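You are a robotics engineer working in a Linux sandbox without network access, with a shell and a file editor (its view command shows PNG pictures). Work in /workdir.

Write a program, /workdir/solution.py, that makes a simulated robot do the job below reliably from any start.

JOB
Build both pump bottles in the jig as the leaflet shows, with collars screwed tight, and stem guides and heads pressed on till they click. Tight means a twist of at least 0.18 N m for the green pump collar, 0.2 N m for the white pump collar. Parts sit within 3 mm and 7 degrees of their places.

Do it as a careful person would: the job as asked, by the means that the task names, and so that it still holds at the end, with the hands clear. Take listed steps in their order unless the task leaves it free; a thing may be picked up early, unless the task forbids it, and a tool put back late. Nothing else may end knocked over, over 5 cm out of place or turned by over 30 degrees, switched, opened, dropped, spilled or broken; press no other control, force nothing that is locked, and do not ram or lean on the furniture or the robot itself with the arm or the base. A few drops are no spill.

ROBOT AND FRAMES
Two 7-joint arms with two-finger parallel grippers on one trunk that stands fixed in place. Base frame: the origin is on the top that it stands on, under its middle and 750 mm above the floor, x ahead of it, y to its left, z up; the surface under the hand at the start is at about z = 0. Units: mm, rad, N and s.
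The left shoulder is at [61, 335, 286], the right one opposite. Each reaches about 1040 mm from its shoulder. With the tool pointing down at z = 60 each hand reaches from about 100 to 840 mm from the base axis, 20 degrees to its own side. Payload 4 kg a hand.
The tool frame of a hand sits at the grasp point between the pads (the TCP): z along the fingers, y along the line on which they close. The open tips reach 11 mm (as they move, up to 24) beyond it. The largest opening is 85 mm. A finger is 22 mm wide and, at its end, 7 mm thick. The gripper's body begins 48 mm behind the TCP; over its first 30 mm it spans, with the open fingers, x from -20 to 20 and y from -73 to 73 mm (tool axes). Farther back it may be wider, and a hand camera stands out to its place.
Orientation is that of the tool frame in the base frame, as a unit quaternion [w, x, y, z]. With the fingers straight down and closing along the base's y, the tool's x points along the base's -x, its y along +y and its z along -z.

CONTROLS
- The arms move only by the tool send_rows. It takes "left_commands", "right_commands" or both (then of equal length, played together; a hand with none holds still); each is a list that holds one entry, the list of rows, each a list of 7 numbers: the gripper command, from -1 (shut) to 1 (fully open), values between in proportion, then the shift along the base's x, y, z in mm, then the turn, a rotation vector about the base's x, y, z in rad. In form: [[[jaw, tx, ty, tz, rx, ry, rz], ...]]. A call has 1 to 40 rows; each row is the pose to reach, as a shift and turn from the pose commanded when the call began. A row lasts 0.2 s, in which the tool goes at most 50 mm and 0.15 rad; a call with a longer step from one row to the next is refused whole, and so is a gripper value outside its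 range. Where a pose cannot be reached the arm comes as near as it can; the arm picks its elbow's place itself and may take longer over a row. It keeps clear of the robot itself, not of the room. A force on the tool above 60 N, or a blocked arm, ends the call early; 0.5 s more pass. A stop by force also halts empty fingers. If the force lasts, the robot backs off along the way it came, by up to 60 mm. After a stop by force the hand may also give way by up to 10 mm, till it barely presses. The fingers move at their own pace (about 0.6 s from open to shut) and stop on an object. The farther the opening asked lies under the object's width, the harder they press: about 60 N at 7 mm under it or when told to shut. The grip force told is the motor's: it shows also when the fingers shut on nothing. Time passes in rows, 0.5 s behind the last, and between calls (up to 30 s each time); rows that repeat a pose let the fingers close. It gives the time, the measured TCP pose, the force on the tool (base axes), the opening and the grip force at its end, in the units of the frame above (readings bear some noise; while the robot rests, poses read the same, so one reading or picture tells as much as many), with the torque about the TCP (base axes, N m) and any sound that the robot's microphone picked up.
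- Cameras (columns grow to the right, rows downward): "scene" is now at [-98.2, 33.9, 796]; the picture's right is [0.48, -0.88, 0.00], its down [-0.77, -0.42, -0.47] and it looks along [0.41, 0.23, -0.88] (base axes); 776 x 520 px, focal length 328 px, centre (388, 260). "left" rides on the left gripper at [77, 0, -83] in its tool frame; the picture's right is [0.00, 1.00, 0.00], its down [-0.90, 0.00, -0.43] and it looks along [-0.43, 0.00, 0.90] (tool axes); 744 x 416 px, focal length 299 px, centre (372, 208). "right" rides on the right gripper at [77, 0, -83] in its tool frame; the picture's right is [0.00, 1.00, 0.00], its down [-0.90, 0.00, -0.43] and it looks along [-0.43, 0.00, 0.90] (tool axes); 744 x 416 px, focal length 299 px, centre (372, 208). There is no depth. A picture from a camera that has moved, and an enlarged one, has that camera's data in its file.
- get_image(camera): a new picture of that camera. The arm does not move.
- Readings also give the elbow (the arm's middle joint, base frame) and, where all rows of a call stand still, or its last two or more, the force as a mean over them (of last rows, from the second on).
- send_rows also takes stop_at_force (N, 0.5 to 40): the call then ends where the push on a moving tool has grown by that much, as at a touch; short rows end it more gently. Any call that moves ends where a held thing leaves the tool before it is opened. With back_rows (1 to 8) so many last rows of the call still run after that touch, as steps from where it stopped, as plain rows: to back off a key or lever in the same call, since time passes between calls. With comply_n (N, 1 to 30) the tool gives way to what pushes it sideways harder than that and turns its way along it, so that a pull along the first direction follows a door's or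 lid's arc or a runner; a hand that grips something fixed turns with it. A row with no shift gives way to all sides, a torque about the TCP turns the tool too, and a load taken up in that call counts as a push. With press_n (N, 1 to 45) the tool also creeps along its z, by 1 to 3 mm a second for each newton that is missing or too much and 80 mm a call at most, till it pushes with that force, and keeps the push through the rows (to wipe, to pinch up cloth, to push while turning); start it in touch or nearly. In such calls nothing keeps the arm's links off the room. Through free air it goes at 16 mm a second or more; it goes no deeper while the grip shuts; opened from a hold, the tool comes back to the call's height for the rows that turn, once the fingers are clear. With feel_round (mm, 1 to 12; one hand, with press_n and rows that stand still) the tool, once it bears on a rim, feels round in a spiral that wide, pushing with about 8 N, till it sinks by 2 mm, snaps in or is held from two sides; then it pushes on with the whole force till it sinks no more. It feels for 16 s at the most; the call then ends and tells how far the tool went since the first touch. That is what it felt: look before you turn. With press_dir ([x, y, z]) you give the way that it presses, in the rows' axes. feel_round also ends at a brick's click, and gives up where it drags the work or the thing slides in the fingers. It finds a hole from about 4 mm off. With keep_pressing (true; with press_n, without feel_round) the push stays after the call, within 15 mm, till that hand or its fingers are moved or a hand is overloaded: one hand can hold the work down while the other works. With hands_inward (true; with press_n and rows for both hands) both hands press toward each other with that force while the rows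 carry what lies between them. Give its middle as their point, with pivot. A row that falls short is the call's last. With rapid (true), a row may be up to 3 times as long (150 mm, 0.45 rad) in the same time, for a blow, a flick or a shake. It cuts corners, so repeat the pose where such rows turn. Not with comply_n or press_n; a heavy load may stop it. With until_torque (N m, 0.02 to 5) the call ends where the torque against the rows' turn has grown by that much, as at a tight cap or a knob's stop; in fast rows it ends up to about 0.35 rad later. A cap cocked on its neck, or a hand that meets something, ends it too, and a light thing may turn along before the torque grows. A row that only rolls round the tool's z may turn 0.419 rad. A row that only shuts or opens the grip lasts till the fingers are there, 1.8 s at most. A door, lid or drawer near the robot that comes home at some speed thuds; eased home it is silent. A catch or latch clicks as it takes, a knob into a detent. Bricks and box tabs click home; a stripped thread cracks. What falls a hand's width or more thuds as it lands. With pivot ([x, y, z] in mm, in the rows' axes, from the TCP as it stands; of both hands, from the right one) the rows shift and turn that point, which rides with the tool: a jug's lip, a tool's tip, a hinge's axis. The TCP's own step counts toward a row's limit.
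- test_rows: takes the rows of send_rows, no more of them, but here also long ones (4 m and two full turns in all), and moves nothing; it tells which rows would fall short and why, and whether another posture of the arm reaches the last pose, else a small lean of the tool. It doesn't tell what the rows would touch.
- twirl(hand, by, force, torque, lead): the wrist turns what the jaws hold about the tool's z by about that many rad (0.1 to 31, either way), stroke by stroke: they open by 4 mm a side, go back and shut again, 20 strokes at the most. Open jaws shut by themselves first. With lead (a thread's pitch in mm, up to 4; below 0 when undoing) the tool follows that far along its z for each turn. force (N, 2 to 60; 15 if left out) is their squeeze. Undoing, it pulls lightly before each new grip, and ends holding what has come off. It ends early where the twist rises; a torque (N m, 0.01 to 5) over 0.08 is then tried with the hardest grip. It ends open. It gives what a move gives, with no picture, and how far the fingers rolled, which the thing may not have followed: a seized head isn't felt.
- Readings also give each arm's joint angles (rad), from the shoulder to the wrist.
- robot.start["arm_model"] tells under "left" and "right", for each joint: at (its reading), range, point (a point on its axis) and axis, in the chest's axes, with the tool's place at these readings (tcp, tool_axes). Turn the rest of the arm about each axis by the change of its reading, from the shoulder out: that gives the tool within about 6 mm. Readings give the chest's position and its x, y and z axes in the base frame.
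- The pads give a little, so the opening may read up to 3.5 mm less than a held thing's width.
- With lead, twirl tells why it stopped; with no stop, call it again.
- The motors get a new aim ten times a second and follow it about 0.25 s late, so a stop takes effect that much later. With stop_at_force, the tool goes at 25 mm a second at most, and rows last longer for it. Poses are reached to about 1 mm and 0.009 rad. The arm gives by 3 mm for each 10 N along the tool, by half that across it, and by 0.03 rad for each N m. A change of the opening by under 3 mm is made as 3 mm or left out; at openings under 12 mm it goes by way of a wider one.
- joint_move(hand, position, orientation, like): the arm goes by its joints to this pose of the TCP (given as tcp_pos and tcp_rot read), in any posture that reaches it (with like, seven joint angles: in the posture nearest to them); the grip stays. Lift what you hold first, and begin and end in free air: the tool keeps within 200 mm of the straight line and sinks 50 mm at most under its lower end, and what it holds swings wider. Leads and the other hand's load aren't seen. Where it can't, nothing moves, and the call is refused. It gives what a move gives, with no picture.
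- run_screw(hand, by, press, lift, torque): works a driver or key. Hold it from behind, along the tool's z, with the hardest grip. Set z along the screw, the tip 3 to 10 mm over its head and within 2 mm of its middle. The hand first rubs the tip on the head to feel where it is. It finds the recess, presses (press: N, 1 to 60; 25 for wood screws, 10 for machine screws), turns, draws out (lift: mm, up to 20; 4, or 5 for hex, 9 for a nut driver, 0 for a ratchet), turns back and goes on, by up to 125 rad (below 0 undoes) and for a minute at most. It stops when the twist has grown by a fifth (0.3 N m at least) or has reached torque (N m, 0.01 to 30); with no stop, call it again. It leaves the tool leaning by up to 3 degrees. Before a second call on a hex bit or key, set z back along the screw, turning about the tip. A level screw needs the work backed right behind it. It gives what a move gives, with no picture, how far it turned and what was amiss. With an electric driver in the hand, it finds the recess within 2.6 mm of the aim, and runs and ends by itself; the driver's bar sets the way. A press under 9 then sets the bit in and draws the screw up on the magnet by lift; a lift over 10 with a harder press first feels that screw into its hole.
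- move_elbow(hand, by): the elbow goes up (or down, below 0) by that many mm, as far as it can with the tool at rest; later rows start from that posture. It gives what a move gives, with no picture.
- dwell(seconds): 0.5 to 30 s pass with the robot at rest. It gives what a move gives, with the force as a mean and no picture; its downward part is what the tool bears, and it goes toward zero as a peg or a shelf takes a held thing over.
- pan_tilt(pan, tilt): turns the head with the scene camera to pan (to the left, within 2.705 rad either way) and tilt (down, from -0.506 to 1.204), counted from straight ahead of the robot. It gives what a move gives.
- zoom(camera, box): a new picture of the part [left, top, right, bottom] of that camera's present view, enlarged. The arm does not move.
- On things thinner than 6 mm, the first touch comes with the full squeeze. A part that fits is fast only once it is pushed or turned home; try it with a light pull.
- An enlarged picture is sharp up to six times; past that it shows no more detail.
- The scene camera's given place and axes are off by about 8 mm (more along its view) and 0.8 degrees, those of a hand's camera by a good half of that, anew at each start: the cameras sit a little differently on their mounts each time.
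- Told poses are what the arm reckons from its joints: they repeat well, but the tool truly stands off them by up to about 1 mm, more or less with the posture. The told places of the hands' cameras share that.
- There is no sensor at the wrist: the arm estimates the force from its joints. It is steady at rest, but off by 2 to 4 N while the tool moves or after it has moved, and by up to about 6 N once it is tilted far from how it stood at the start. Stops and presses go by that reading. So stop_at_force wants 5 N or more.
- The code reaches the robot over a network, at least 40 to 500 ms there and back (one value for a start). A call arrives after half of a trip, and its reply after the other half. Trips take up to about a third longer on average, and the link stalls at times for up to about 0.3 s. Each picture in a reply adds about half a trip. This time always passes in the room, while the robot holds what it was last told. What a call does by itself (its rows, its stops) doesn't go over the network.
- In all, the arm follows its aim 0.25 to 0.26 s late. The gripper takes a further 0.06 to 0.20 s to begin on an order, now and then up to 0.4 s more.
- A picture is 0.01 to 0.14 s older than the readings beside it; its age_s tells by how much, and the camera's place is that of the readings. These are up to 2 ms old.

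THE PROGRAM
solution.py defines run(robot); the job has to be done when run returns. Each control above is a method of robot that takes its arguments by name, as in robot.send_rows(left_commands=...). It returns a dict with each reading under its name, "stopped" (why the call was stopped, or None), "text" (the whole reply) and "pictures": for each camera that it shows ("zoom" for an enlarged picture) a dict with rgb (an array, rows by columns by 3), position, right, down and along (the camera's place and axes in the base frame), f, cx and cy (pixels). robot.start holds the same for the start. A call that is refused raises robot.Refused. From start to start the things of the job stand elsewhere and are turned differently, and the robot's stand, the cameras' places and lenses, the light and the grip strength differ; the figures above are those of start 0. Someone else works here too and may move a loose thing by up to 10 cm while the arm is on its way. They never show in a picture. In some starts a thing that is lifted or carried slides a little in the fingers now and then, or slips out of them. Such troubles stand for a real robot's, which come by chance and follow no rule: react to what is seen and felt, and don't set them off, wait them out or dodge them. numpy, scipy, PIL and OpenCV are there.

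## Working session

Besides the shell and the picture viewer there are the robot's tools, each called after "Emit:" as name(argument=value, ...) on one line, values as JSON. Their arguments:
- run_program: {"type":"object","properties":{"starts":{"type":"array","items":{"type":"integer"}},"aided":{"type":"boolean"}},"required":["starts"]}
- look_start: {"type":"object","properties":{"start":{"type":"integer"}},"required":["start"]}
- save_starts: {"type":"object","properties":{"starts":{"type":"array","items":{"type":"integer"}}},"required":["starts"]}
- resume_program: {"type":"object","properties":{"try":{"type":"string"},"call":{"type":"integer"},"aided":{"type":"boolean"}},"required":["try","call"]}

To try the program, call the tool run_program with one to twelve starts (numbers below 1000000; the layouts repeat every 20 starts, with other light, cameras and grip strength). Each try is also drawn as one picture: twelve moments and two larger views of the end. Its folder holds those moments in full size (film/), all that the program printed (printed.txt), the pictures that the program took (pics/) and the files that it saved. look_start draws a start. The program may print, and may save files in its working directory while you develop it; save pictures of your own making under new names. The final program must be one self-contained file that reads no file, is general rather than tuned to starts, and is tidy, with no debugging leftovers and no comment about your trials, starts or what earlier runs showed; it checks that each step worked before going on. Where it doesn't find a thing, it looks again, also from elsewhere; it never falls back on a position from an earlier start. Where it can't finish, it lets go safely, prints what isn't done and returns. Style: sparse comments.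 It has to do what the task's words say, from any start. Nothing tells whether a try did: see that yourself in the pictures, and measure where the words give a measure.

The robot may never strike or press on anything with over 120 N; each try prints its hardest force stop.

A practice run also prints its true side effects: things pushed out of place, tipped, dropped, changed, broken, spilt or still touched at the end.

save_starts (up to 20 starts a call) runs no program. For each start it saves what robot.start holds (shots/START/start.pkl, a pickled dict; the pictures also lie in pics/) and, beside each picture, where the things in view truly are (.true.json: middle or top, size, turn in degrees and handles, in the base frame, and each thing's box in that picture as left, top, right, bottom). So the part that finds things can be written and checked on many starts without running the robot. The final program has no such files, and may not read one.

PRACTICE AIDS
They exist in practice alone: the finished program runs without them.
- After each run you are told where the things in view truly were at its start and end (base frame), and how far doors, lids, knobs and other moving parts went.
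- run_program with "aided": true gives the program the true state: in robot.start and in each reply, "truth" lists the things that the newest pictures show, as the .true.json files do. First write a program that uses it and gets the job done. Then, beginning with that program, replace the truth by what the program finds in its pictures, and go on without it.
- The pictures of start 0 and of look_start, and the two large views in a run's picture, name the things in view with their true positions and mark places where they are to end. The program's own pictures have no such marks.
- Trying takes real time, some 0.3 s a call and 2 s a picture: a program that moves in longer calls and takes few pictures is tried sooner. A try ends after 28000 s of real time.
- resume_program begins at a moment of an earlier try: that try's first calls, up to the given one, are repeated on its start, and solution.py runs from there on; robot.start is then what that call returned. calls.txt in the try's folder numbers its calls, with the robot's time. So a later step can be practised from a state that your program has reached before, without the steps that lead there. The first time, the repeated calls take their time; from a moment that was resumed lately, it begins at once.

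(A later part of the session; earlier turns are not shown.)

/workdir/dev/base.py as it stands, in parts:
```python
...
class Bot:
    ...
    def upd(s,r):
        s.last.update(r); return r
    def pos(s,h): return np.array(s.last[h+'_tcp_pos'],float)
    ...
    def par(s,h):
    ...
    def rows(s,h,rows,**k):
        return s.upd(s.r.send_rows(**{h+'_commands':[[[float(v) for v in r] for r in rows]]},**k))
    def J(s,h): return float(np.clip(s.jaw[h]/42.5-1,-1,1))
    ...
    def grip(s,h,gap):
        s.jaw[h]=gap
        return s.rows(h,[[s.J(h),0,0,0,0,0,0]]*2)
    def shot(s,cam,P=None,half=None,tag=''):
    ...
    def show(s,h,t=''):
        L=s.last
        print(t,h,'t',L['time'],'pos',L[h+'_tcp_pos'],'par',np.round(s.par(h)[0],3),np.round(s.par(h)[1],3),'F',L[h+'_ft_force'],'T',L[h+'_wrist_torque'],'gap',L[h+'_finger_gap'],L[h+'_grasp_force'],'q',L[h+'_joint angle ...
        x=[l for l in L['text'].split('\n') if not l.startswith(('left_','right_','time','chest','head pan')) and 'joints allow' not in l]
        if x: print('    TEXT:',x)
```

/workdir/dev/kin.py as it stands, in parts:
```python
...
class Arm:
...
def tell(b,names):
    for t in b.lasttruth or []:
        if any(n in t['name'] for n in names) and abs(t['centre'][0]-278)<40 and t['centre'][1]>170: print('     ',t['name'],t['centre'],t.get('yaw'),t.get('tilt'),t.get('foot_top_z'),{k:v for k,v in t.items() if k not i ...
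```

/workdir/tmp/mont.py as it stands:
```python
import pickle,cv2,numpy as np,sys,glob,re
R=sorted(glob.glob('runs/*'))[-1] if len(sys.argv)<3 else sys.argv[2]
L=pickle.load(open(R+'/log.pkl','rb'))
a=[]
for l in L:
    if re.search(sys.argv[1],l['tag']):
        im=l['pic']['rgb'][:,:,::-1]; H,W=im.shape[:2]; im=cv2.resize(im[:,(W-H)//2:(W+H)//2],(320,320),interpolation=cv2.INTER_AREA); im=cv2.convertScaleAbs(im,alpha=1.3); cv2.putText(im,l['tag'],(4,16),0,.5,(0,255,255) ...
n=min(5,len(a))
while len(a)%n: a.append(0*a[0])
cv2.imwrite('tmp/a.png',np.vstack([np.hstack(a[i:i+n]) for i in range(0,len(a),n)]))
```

View /workdir/tmp/a.png

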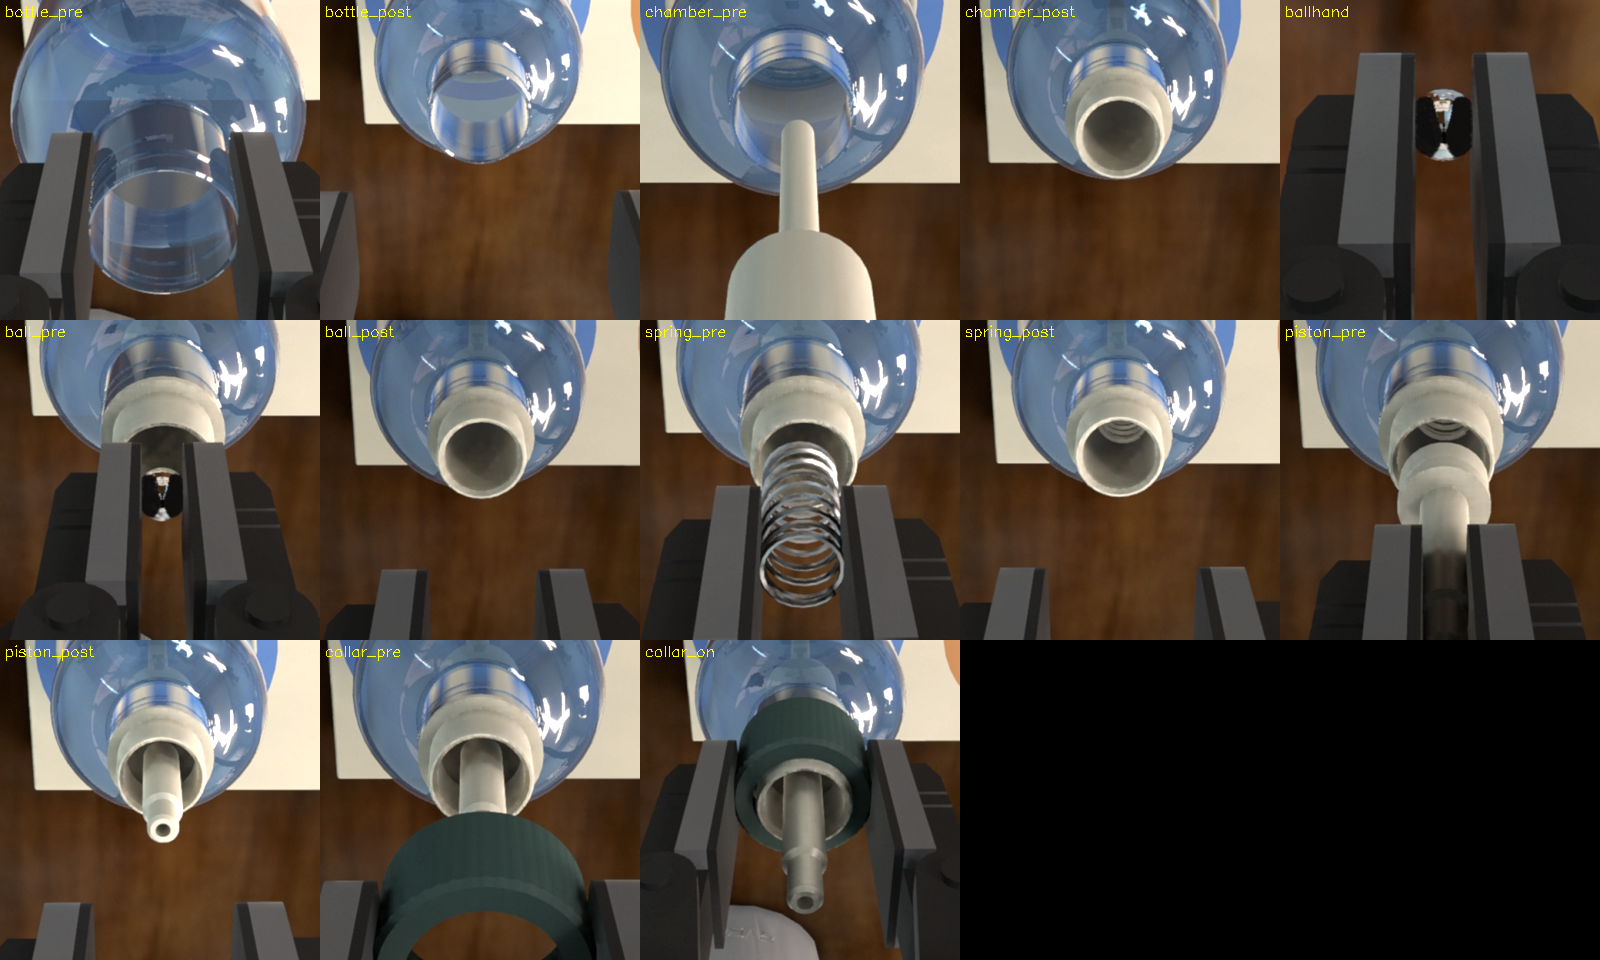

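```bash
cd /workdir
cat > dev/e5.py <<'E'
def go(b):
    h='left'; A=Arm(b,h); b.jaw[h]=0
    S=np.array([277.8,297.])
    for by,tq in [(3,.3),(3,.3),(6,.3),(6,.3)]:
        b.upd(b.r.twirl(hand=h,by=by,force=20,torque=tq,lead=3)); b.show(h,'twirl')
        b.shot(h,[*S,130],35,'tw_'); tell(b,['collar','bottle','chamber'])
E
cat dev/base.py dev/kin.py dev/e5.py > solution.py
```

```text
(no output)
```

Emit:
resume_program(try="007_start19", call=77, aided=true)

```text
start 19: the program ran to its end; ended at 226 s after 8 calls; force stops 0; side effects: none; picture: runs/008_start19/film.png
truly, at the start (base frame, mm): empty blue bottle middle [238.0, 424.0, 67.0], turned -7.0 degrees; pump chamber middle [390.0, 478.0, 78.0], turned -7.0 degrees; valve ball middle [252.0, 85.0, 17.0], turned 0.0 degrees; pump spring middle [325.0, -14.0, 15.0], turned 59.0 degrees; pump piston middle [337.0, 127.0, 27.0], turned 39.0 degrees; empty brown bottle middle [234.0, 508.0, 67.0], turned -25.0 degrees; pump chamber middle [382.0, 408.0, 78.0], turned -7.0 degrees; valve ball middle [252.0, 25.0, 17.0], turned 0.0 degrees; pump spring middle [279.0, 69.0, 21.0], turned -128.0 degrees; pump piston middle [322.0, 58.0, 33.0], turned 148.0 degrees; green pump collar middle [372.0, 25.0, 15.0], turned 0.0 degrees; green stem guide middle [412.0, 85.0, 12.0], turned 0.0 degrees; green spout head middle [452.0, 37.0, 23.0], turned -90.0 degrees; white pump collar middle [372.0, 85.0, 15.0], turned 0.0 degrees; white stem guide middle [448.0, -23.0, 6.0], turned 114.0 degrees; white spout head middle [452.0, 97.0, 23.0], turned -90.0 degrees
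truly, at the end (base frame, mm): empty blue bottle middle [278.0, 296.0, 69.0], turned 87.0 degrees; pump chamber middle [390.0, 478.0, 78.0], turned -7.0 degrees; pump spring middle [325.0, -14.0, 15.0], turned 59.0 degrees; pump piston middle [337.0, 127.0, 27.0], turned 39.0 degrees; empty brown bottle middle [234.0, 507.0, 67.0], turned -25.0 degrees; pump chamber middle [278.0, 296.0, 80.0], turned -5.0 degrees; pump piston middle [277.0, 296.0, 141.0], turned -121.0 degrees; green pump collar middle [278.0, 296.0, 130.0], turned 48.0 degrees; green stem guide middle [412.0, 85.0, 12.0], turned 0.0 degrees; green spout head middle [452.0, 37.0, 23.0], turned -90.0 degrees; white pump collar middle [372.0, 85.0, 15.0], turned 0.0 degrees; white stem guide middle [448.0, -23.0, 6.0], turned 114.0 degrees; white spout head middle [452.0, 97.0, 23.0], turned -90.0 degrees; pump jig middle [278.0, 250.0, 16.0], turned -90.0 degrees; chamber board middle [311.0, 453.0, 64.0], turned -97.0 degrees; dust cap middle [395.0, -248.0, 112.0], turned 40.0 degrees
```

```bash
cd /workdir; cat > tmp/o.sh <<'E'
R=$(ls -d /workdir/runs/* | tail -1); echo $R; sed -e 's/ q \[.*\] stop/ stop/' -e 's/; the commanded pose now lies.*//' $R/out.txt | cut -c1-${1:-420}; tail -1 $R/calls.txt
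E
sh tmp/o.sh
```

```text
/workdir/runs/008_start19
twirl left t 143.6 pos [277.8, 296.8, 152.6] par -4.042 [ 0. -0.] F [0.7, -1.0, -1.5] T [0.19, 0.15, -0.08] gap 44.0 0.1 stop None
    TEXT: ['fingers rolled: 3.002', 'strokes: 3']
      empty blue bottle [277.0, 297.0, 69.0] -164.0 0 [8.0, 130.0] {}
      pump chamber [277.0, 297.0, 80.0] 105.0 0 [17.0, 143.0] {}
      green pump collar [277.0, 297.0, 130.0] -172.0 0 [121.0, 139.0] {}
twirl left t 161.8 pos [277.6, 296.2, 152.5] par -4.951 [ 0.01 -0.  ] F [0.3, -0.4, -0.5] T [0.17, 0.05, 0.02] gap 44.0 0.1 stop None
    TEXT: ['fingers rolled: 3.002', 'strokes: 3']
      empty blue bottle [278.0, 296.0, 69.0] 25.0 0 [8.0, 130.0] {}
      pump chamber [279.0, 296.0, 80.0] -66.0 0 [17.0, 143.0] {}
      green pump collar [278.0, 296.0, 130.0] 16.0 0 [121.0, 139.0] {}
twirl left t 193.7 pos [278.4, 295.4, 151.4] par -4.673 [0.01 0.  ] F [0.7, -0.7, -0.9] T [0.12, 0.11, 0.09] gap 44.0 0.0 stop None
    TEXT: ['fingers rolled: 6.004', 'strokes: 3']
      empty blue bottle [278.0, 296.0, 69.0] 57.0 0 [8.0, 130.0] {}
      pump chamber [278.0, 296.0, 80.0] -35.0 0 [17.0, 143.0] {}
      green pump collar [278.0, 296.0, 130.0] 31.0 0 [121.0, 139.0] {}
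twirl left t 225.8 pos [279.6, 295.5, 151.6] par -4.386 [0.01 0.01] F [1.0, -0.6, -0.9] T [0.03, 0.16, 0.06] gap 44.0 0.0 stop None
    TEXT: ['fingers rolled: 6.004', 'strokes: 3']
      empty blue bottle [278.0, 296.0, 69.0] 87.0 0 [8.0, 130.0] {}
      pump chamber [278.0, 296.0, 80.0] -5.0 0 [17.0, 143.0] {}
      green pump collar [278.0, 296.0, 130.0] 48.0 0 [121.0, 139.0] {}
85 226.2 s zoom
```

```bash
cd /workdir
cat > dev/e5.py <<'E'
def go(b):
    h='left'; A=Arm(b,h); b.jaw[h]=0
    S=np.array([277.8,297.]); A.p[:2]=S; A.t=np.zeros(2)
    def roll(d,**k):
        n=int(np.ceil(abs(d)/.4))
        r=b.rows(h,[[b.J(h),0,0,0,0,0,d*i/n] for i in range(1,n+1)],**k); b.show(h,'roll'); return r
    roll(-2.5,press_n=25,until_torque=.3)
    b.shot(h,[*S,130],35,'tw_'); tell(b,['collar','bottle','jig'])
    for i in range(3):
        b.grip(h,40); roll(-.6-b.par(h)[0]); b.grip(h,0)
        r=roll(-5.2,press_n=25,until_torque=.3)
        b.shot(h,[*S,130],35,'tw_'); tell(b,['collar','bottle','jig'])
        if r['stopped']: break
E
cat dev/base.py dev/kin.py dev/e5.py > solution.py
```

```text
(no output)
```

Emit:
resume_program(try="007_start19", call=77, aided=true)

```text
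start 19: the program ran to its end; ended at 159 s after 12 calls; force stops 0; side effects: green pump bottle is still touched; green pump collar is still touched; picture: runs/009_start19/film.png
truly, at the start (base frame, mm): empty blue bottle middle [238.0, 424.0, 67.0], turned -7.0 degrees; pump chamber middle [390.0, 478.0, 78.0], turned -7.0 degrees; valve ball middle [252.0, 85.0, 17.0], turned 0.0 degrees; pump spring middle [325.0, -14.0, 15.0], turned 59.0 degrees; pump piston middle [337.0, 127.0, 27.0], turned 39.0 degrees; empty brown bottle middle [234.0, 508.0, 67.0], turned -25.0 degrees; pump chamber middle [382.0, 408.0, 78.0], turned -7.0 degrees; valve ball middle [252.0, 25.0, 17.0], turned 0.0 degrees; pump spring middle [279.0, 69.0, 21.0], turned -128.0 degrees; pump piston middle [322.0, 58.0, 33.0], turned 148.0 degrees; green pump collar middle [372.0, 25.0, 15.0], turned 0.0 degrees; green stem guide middle [412.0, 85.0, 12.0], turned 0.0 degrees; green spout head middle [452.0, 37.0, 23.0], turned -90.0 degrees; white pump collar middle [372.0, 85.0, 15.0], turned 0.0 degrees; white stem guide middle [448.0, -23.0, 6.0], turned 114.0 degrees; white spout head middle [452.0, 97.0, 23.0], turned -90.0 degrees
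truly, at the end (base frame, mm): empty blue bottle middle [279.0, 297.0, 69.0], turned -15.0 degrees; pump chamber middle [390.0, 478.0, 78.0], turned -7.0 degrees; pump spring middle [325.0, -14.0, 15.0], turned 59.0 degrees; pump piston middle [337.0, 127.0, 27.0], turned 39.0 degrees; empty brown bottle middle [234.0, 507.0, 67.0], turned -25.0 degrees; pump chamber middle [279.0, 297.0, 80.0], turned -106.0 degrees; valve ball middle [252.0, 26.0, 17.0], turned 0.0 degrees; pump piston middle [279.0, 297.0, 141.0], turned 137.0 degrees; green pump collar middle [279.0, 297.0, 125.0], turned -88.0 degrees; green stem guide middle [412.0, 85.0, 12.0], turned 0.0 degrees; green spout head middle [452.0, 37.0, 23.0], turned -90.0 degrees; white pump collar middle [372.0, 85.0, 15.0], turned 0.0 degrees; white stem guide middle [448.0, -23.0, 6.0], turned 114.0 degrees; white spout head middle [452.0, 97.0, 23.0], turned -90.0 degrees; pump jig middle [278.0, 250.0, 16.0], turned -90.0 degrees; chamber board middle [311.0, 453.0, 64.0], turned -97.0 degrees
```

```bash
cd /workdir; sh tmp/o.sh
```

```text
/workdir/runs/009_start19
roll left t 130.5 pos [280.0, 297.3, 150.4] par -5.636 [-0. -0.] F [-2.2, 1.7, 25.0] T [-0.03, 0.08, 0.01] gap 29.1 56.5 stop None
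      empty blue bottle [279.0, 297.0, 69.0] -9.0 0 [8.0, 129.0] {}
      green pump collar [279.0, 297.0, 129.0] -143.0 0 [119.0, 138.0] {}
      pump jig [278.0, 250.0, 16.0] -90.0 0 [0.0, 32.0] {}
roll left t 138.0 pos [278.2, 296.9, 142.1] par -0.601 [-0.  0.] F [0.4, 0.6, -0.6] T [-0.05, 0.18, 0.09] gap 40.0 0.1 stop None
roll left t 148.2 pos [279.1, 297.3, 138.1] par -5.801 [-0.01 -0.  ] F [-3.1, -0.7, 26.8] T [0.02, 0.23, 0.0] gap 28.8 57.1 stop None
      empty blue bottle [279.0, 298.0, 68.0] -12.0 0 [8.0, 129.0] {}
      green pump collar [279.0, 298.0, 125.0] -81.0 0 [116.0, 134.0] {}
      pump jig [278.0, 250.0, 16.0] -90.0 0 [0.0, 32.0] {}
roll left t 156.1 pos [277.9, 296.8, 129.0] par -0.597 [ 0. -0.] F [0.1, -0.2, -0.2] T [0.12, 0.04, 0.09] gap 40.4 0.0 stop None
roll left t 158.9 pos [279.2, 297.8, 130.2] par -0.726 [-0. -0.] F [0.9, -0.3, -0.2] T [-0.06, 0.24, 0.06] gap 28.4 56.9 stop stopped in row 1 (left hand): the torque grew by the amount asked; the commanded pose is now the measured one
    TEXT: ['stopped in row 1 (left hand): the torque grew by the amount asked; the commanded pose is now the measured one']
      empty blue bottle [279.0, 297.0, 69.0] -15.0 0 [8.0, 130.0] {}
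      green pump collar [279.0, 297.0, 125.0] -88.0 0 [116.0, 135.0] {}
      pump jig [278.0, 250.0, 16.0] -90.0 0 [0.0, 32.0] {}
89 159.2 s zoom
```

```bash
cd /workdir
cat > dev/e5.py <<'E'
def go(b):
    h='left'; A=Arm(b,h); b.jaw[h]=0
    S=np.array([277.8,297.]); A.p[:2]=S; A.t=np.zeros(2)
    def roll(d,dz=0,hold=0,**k):
        n=int(np.ceil(abs(d)/.41))
        rows=[[b.J(h),0,0,dz*i/n,0,0,d*i/n] for i in range(1,n+1)]
        r=b.rows(h,rows+rows[-1:]*hold,**k); b.show(h,'roll'); return r
    def ease():
        b.rows(h,[[b.J(h),0,0,.3*b.last['left_ft_force'][2],0,0,0]]); b.show(h,'ease')
    def tr():
        b.shot(h,[*S,130],35,'tw_'); print('   ',[(t['name'][-6:],t['yaw'],t['foot_top_z']) for t in b.lasttruth if any(n in t['name'] for n in('blue b','green pump c','jig'))])
    roll(-2.8,press_n=25,until_torque=.3); ease()
    b.grip(h,38); roll(-.6-b.par(h)[0]); b.grip(h,0)
    roll(-4.0,press_n=25,until_torque=.3,keep_pressing=True); tr()
    for i in range(9):
        r=roll(-.2,press_n=25,keep_pressing=True,hold=2); tr()
    ease()
    b.grip(h,38); b.show(h,'open'); tr()
E
cat dev/base.py dev/kin.py dev/e5.py > solution.py
```

```text
(no output)
```

Emit:
resume_program(try="007_start19", call=77, aided=true)

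```text
start 19: the program ran to its end; ended at 170 s after 28 calls; force stops 0; side effects: none; picture: runs/010_start19/film.png
truly, at the start (base frame, mm): empty blue bottle middle [238.0, 424.0, 67.0], turned -7.0 degrees; pump chamber middle [390.0, 478.0, 78.0], turned -7.0 degrees; valve ball middle [252.0, 85.0, 17.0], turned 0.0 degrees; pump spring middle [325.0, -14.0, 15.0], turned 59.0 degrees; pump piston middle [337.0, 127.0, 27.0], turned 39.0 degrees; empty brown bottle middle [234.0, 508.0, 67.0], turned -25.0 degrees; pump chamber middle [382.0, 408.0, 78.0], turned -7.0 degrees; valve ball middle [252.0, 25.0, 17.0], turned 0.0 degrees; pump spring middle [279.0, 69.0, 21.0], turned -128.0 degrees; pump piston middle [322.0, 58.0, 33.0], turned 148.0 degrees; green pump collar middle [372.0, 25.0, 15.0], turned 0.0 degrees; green stem guide middle [412.0, 85.0, 12.0], turned 0.0 degrees; green spout head middle [452.0, 37.0, 23.0], turned -90.0 degrees; white pump collar middle [372.0, 85.0, 15.0], turned 0.0 degrees; white stem guide middle [448.0, -23.0, 6.0], turned 114.0 degrees; white spout head middle [452.0, 97.0, 23.0], turned -90.0 degrees
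truly, at the end (base frame, mm): empty blue bottle middle [277.0, 296.0, 69.0], turned -14.0 degrees; pump chamber middle [390.0, 478.0, 78.0], turned -7.0 degrees; pump spring middle [325.0, -14.0, 15.0], turned 59.0 degrees; pump piston middle [337.0, 127.0, 27.0], turned 39.0 degrees; empty brown bottle middle [234.0, 507.0, 67.0], turned -25.0 degrees; pump chamber middle [277.0, 296.0, 80.0], turned -106.0 degrees; valve ball middle [252.0, 26.0, 17.0], turned 0.0 degrees; pump piston middle [278.0, 296.0, 141.0], turned 136.0 degrees; green pump collar middle [277.0, 296.0, 125.0], turned -136.0 degrees; green stem guide middle [412.0, 85.0, 12.0], turned 0.0 degrees; green spout head middle [452.0, 37.0, 23.0], turned -90.0 degrees; white pump collar middle [372.0, 85.0, 15.0], turned 0.0 degrees; white stem guide middle [448.0, -23.0, 6.0], turned 114.0 degrees; white spout head middle [452.0, 97.0, 23.0], turned -90.0 degrees; pump jig middle [278.0, 250.0, 16.0], turned -90.0 degrees; chamber board middle [311.0, 453.0, 64.0], turned -97.0 degrees
```

```bash
cd /workdir; sh tmp/o.sh
```

```text
/workdir/runs/010_start19
roll left t 131.0 pos [280.1, 296.8, 149.9] par -5.937 [ 0. -0.] F [-2.3, 0.9, 23.9] T [0.05, 0.25, 0.05] gap 29.1 56.5 stop None
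ease left t 132.0 pos [279.2, 297.0, 150.3] par -5.937 [-0.   -0.01] F [0.9, 0.1, 4.7] T [0.18, 0.14, 0.01] gap 29.1 56.7 stop None
roll left t 138.9 pos [277.8, 297.2, 148.4] par -0.601 [ 0. -0.] F [0.7, -0.7, 0.2] T [0.15, 0.17, -0.01] gap 38.0 0.0 stop None
roll left t 148.3 pos [279.7, 296.3, 145.2] par -4.602 [-0.01 -0.  ] F [-4.0, -4.6, 27.3] T [0.1, 0.08, 0.16] gap 29.1 56.5 stop None
    [('bottle', -11.0, [8.0, 130.0]), ('collar', -30.0, [116.0, 135.0]), ('mp jig', -90.0, [0.0, 32.0])]
roll left t 150.2 pos [280.1, 296.4, 144.7] par -4.804 [-0.  0.] F [-3.4, -1.8, 26.2] T [0.22, 0.12, 0.16] gap 29.1 56.5 stop None
    [('bottle', -11.0, [8.0, 129.0]), ('collar', -42.0, [116.0, 135.0]), ('mp jig', -90.0, [0.0, 32.0])]
roll left t 152.2 pos [279.3, 296.6, 144.8] par -4.999 [-0.01 -0.  ] F [-4.5, -1.9, 26.1] T [0.06, 0.07, 0.09] gap 29.1 57.1 stop None
    [('bottle', -11.0, [8.0, 130.0]), ('collar', -53.0, [116.0, 135.0]), ('mp jig', -90.0, [0.0, 32.0])]
roll left t 154.2 pos [279.4, 296.3, 144.4] par -5.201 [-0.  0.] F [-3.3, -0.8, 21.7] T [-0.02, 0.06, 0.16] gap 29.1 56.9 stop None
    [('bottle', -12.0, [8.0, 129.0]), ('collar', -65.0, [116.0, 134.0]), ('mp jig', -90.0, [0.0, 32.0])]
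roll left t 156.1 pos [279.3, 297.2, 144.4] par -5.399 [-0.01  0.  ] F [-4.1, -1.6, 24.5] T [0.2, 0.07, 0.07] gap 29.1 56.4 stop None
    [('bottle', -12.0, [7.0, 130.0]), ('collar', -76.0, [116.0, 134.0]), ('mp jig', -90.0, [0.0, 32.0])]
roll left t 158.1 pos [278.4, 296.8, 144.3] par -5.598 [-0. -0.] F [-5.1, 0.5, 25.7] T [0.14, 0.16, 0.17] gap 29.1 56.9 stop None
    [('bottle', -12.0, [8.0, 129.0]), ('collar', -88.0, [116.0, 134.0]), ('mp jig', -90.0, [0.0, 32.0])]
roll left t 160.0 pos [278.9, 296.9, 144.0] par -5.802 [-0.  0.] F [-3.2, 0.9, 25.1] T [0.24, 0.24, 0.05] gap 29.1 57.3 stop None
    [('bottle', -12.0, [8.0, 129.0]), ('collar', -99.0, [115.0, 134.0]), ('mp jig', -90.0, [0.0, 32.0])]
roll left t 161.9 pos [279.0, 297.1, 143.7] par -6.006 [-0. -0.] F [-3.4, 1.5, 20.8] T [0.09, 0.04, 0.02] gap 29.1 56.6 stop None
    [('bottle', -12.0, [8.0, 129.0]), ('collar', -111.0, [115.0, 134.0]), ('mp jig', -90.0, [0.0, 32.0])]
roll left t 163.9 pos [278.6, 297.2, 143.4] par -6.195 [-0. -0.] F [-3.6, 0.9, 24.0] T [0.32, 0.21, 0.11] gap 29.1 56.3 stop None
    [('bottle', -12.0, [8.0, 130.0]), ('collar', -122.0, [115.0, 134.0]), ('mp jig', -90.0, [0.0, 32.0])]
roll left t 165.8 pos [279.9, 297.1, 141.5] par -6.399 [ 0.   -0.01] F [-1.5, 1.6, 20.4] T [0.22, 0.04, 0.06] gap 28.8 56.9 stop None
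    [('bottle', -14.0, [7.0, 131.0]), ('collar', -136.0, [115.0, 135.0]), ('mp jig', -90.0, [0.0, 32.0])]
ease left t 167.3 pos [279.8, 297.1, 141.6] par -6.399 [-0.   -0.01] F [1.0, 1.3, 7.4] T [0.19, -0.03, -0.02] gap 28.8 57.0 stop None
open left t 169.2 pos [279.9, 297.1, 141.8] par -6.399 [ 0.   -0.01] F [0.5, 0.3, -0.7] T [0.1, 0.18, 0.04] gap 37.6 0.1 stop None
    [('bottle', -14.0, [8.0, 130.0]), ('collar', -136.0, [115.0, 134.0]), ('mp jig', -90.0, [0.0, 32.0])]
105 169.5 s zoom
```

```bash
cd /workdir; python3 - <<'E'
s=open('dev/e5.py').read()
s=s[:s.index("    roll(-2.8,press_n")]+"""    roll(-2.8,press_n=25,until_torque=.3); ease()
    b.grip(h,38); roll(-.6-b.par(h)[0]); b.grip(h,0)
    roll(-5.2,press_n=25,until_torque=.3); ease()
    b.grip(h,38); roll(-.6-b.par(h)[0],dz=146.5-b.pos(h)[2]+1); b.grip(h,0); tr()
    for i in range(12):
        r=roll(-.25,press_n=30,keep_pressing=True,hold=2); tr()
    ease()
    b.grip(h,38); b.show(h,'open'); tr()
"""
open('dev/e5.py','w').write(s)
E
cat dev/base.py dev/kin.py dev/e5.py > solution.py
```

```text
(no output)
```

Emit:
resume_program(try="007_start19", call=77, aided=true)

```text
start 19: the program ran to its end; ended at 186 s after 38 calls; force stops 0; side effects: none; picture: runs/011_start19/film.png
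truly, at the start (base frame, mm): empty blue bottle middle [238.0, 424.0, 67.0], turned -7.0 degrees; pump chamber middle [390.0, 478.0, 78.0], turned -7.0 degrees; valve ball middle [252.0, 85.0, 17.0], turned 0.0 degrees; pump spring middle [325.0, -14.0, 15.0], turned 59.0 degrees; pump piston middle [337.0, 127.0, 27.0], turned 39.0 degrees; empty brown bottle middle [234.0, 508.0, 67.0], turned -25.0 degrees; pump chamber middle [382.0, 408.0, 78.0], turned -7.0 degrees; valve ball middle [252.0, 25.0, 17.0], turned 0.0 degrees; pump spring middle [279.0, 69.0, 21.0], turned -128.0 degrees; pump piston middle [322.0, 58.0, 33.0], turned 148.0 degrees; green pump collar middle [372.0, 25.0, 15.0], turned 0.0 degrees; green stem guide middle [412.0, 85.0, 12.0], turned 0.0 degrees; green spout head middle [452.0, 37.0, 23.0], turned -90.0 degrees; white pump collar middle [372.0, 85.0, 15.0], turned 0.0 degrees; white stem guide middle [448.0, -23.0, 6.0], turned 114.0 degrees; white spout head middle [452.0, 97.0, 23.0], turned -90.0 degrees
truly, at the end (base frame, mm): empty blue bottle middle [277.0, 297.0, 69.0], turned -62.0 degrees; pump chamber middle [390.0, 478.0, 78.0], turned -7.0 degrees; pump spring middle [325.0, -14.0, 15.0], turned 59.0 degrees; pump piston middle [337.0, 127.0, 27.0], turned 39.0 degrees; empty brown bottle middle [234.0, 507.0, 67.0], turned -25.0 degrees; pump chamber middle [277.0, 296.0, 79.0], turned -154.0 degrees; valve ball middle [252.0, 26.0, 17.0], turned 0.0 degrees; pump piston middle [277.0, 297.0, 140.0], turned 90.0 degrees; green pump collar middle [277.0, 297.0, 124.0], turned 89.0 degrees; green stem guide middle [412.0, 85.0, 12.0], turned 0.0 degrees; green spout head middle [452.0, 37.0, 23.0], turned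 -90.0 degrees; white pump collar middle [372.0, 85.0, 15.0], turned 0.0 degrees; white stem guide middle [448.0, -23.0, 6.0], turned 114.0 degrees; white spout head middle [452.0, 97.0, 23.0], turned -90.0 degrees; pump jig middle [278.0, 250.0, 16.0], turned -90.0 degrees; chamber board middle [311.0, 453.0, 64.0], turned -97.0 degrees
```

```bash
cd /workdir; sh tmp/o.sh | sed -e "s/, ('mp jig', -90.0, \[0.0, 32.0\])//" -e 's/roll left //'
```

```text
/workdir/runs/011_start19
t 131.0 pos [280.1, 297.1, 149.9] par -5.933 [-0. -0.] F [-2.7, 0.4, 24.8] T [0.03, 0.16, 0.06] gap 29.1 56.5 stop None
ease left t 132.0 pos [278.3, 297.4, 150.3] par -5.933 [-0.   -0.01] F [0.4, -0.1, 3.3] T [0.18, 0.13, -0.02] gap 29.1 56.8 stop None
t 138.6 pos [277.8, 296.8, 149.1] par -0.593 [ 0. -0.] F [0.9, -0.1, 0.0] T [0.1, 0.19, 0.01] gap 38.0 0.0 stop None
t 148.8 pos [279.8, 296.9, 144.5] par -5.797 [-0.  0.] F [-2.0, 1.0, 23.5] T [0.25, 0.36, 0.05] gap 29.1 56.5 stop None
ease left t 149.8 pos [279.0, 297.2, 144.7] par -5.797 [-0. -0.] F [0.4, -1.1, 2.7] T [0.19, 0.12, 0.07] gap 29.1 56.6 stop None
t 156.2 pos [277.9, 297.2, 147.5] par -0.599 [ 0.01 -0.  ] F [-0.2, 0.5, -0.4] T [-0.03, 0.1, -0.03] gap 38.0 0.1 stop None
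    [('bottle', -12.0, [8.0, 130.0]), ('collar', -99.0, [116.0, 135.0])]
t 159.9 pos [278.9, 297.8, 147.0] par -0.854 [-0. -0.] F [-4.7, -1.3, 30.1] T [0.08, 0.25, 0.06] gap 29.1 56.7 stop None
    [('bottle', -13.0, [8.0, 129.0]), ('collar', -114.0, [115.0, 134.0])]
t 161.9 pos [279.1, 297.9, 146.8] par -1.1 [-0.  0.] F [-4.5, -2.1, 30.2] T [0.02, 0.23, 0.07] gap 29.1 57.1 stop None
    [('bottle', -13.0, [8.0, 129.0]), ('collar', -128.0, [115.0, 134.0])]
t 163.9 pos [279.4, 298.0, 146.6] par -1.351 [-0.  0.] F [-4.0, -2.9, 30.0] T [0.15, 0.12, 0.03] gap 29.1 56.3 stop None
    [('bottle', -13.0, [8.0, 129.0]), ('collar', -142.0, [115.0, 134.0])]
t 165.9 pos [279.6, 297.9, 146.7] par -1.602 [-0.  0.] F [-4.2, -1.5, 29.2] T [0.06, 0.15, 0.1] gap 29.1 56.6 stop None
    [('bottle', -13.0, [8.0, 129.0]), ('collar', -156.0, [115.0, 134.0])]
t 168.0 pos [280.2, 298.3, 146.1] par -1.847 [-0.  0.] F [-2.5, -1.9, 31.2] T [0.11, 0.06, 0.03] gap 29.1 56.4 stop None
    [('bottle', -13.0, [7.0, 129.0]), ('collar', -171.0, [115.0, 133.0])]
t 170.0 pos [280.2, 298.1, 145.4] par -2.099 [-0.  0.] F [-3.5, -1.4, 28.8] T [0.02, 0.23, 0.05] gap 29.1 56.8 stop None
    [('bottle', -14.0, [8.0, 129.0]), ('collar', 175.0, [115.0, 133.0])]
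t 172.1 pos [280.3, 298.1, 143.5] par -2.347 [0. 0.] F [-2.7, 0.2, 32.3] T [0.05, 0.21, 0.11] gap 29.1 56.4 stop None
    [('bottle', -15.0, [8.0, 129.0]), ('collar', 161.0, [114.0, 133.0])]
t 174.1 pos [280.4, 297.8, 143.2] par -2.595 [0. 0.] F [-3.0, 0.8, 30.8] T [0.22, 0.21, 0.18] gap 29.1 56.0 stop None
    [('bottle', -15.0, [8.0, 129.0]), ('collar', 147.0, [114.0, 133.0])]
t 176.1 pos [280.4, 297.7, 143.1] par -2.846 [0. 0.] F [-3.4, 0.7, 31.5] T [0.2, 0.15, 0.11] gap 29.1 56.3 stop None
    [('bottle', -22.0, [7.0, 129.0]), ('collar', 132.0, [114.0, 133.0])]
t 178.2 pos [280.6, 297.7, 143.1] par -3.094 [0. 0.] F [-2.1, -1.8, 28.0] T [0.27, 0.25, 0.14] gap 29.1 57.1 stop None
    [('bottle', -34.0, [8.0, 129.0]), ('collar', 118.0, [114.0, 133.0])]
t 180.2 pos [280.5, 297.8, 143.0] par -3.342 [ 0. -0.] F [-3.7, 1.9, 28.6] T [0.0, 0.15, 0.13] gap 29.1 56.4 stop None
    [('bottle', -48.0, [8.0, 129.0]), ('collar', 104.0, [114.0, 133.0])]
t 182.2 pos [280.5, 297.7, 143.0] par -3.596 [-0.  0.] F [-4.1, -1.9, 31.5] T [-0.05, 0.37, 0.16] gap 29.1 57.1 stop None
    [('bottle', -61.0, [7.0, 129.0]), ('collar', 89.0, [114.0, 133.0])]
ease left t 183.6 pos [277.9, 296.7, 144.2] par -3.601 [ 0. -0.] F [0.9, -0.3, -0.6] T [0.11, -0.04, -0.03] gap 29.1 57.1 stop None
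open left t 184.9 pos [277.9, 296.8, 144.1] par -3.601 [-0.  0.] F [-0.1, -0.7, -0.5] T [0.33, 0.02, 0.06] gap 38.0 0.1 stop None
    [('bottle', -62.0, [8.0, 130.0]), ('collar', 89.0, [115.0, 133.0])]
115 185.2 s zoom
```

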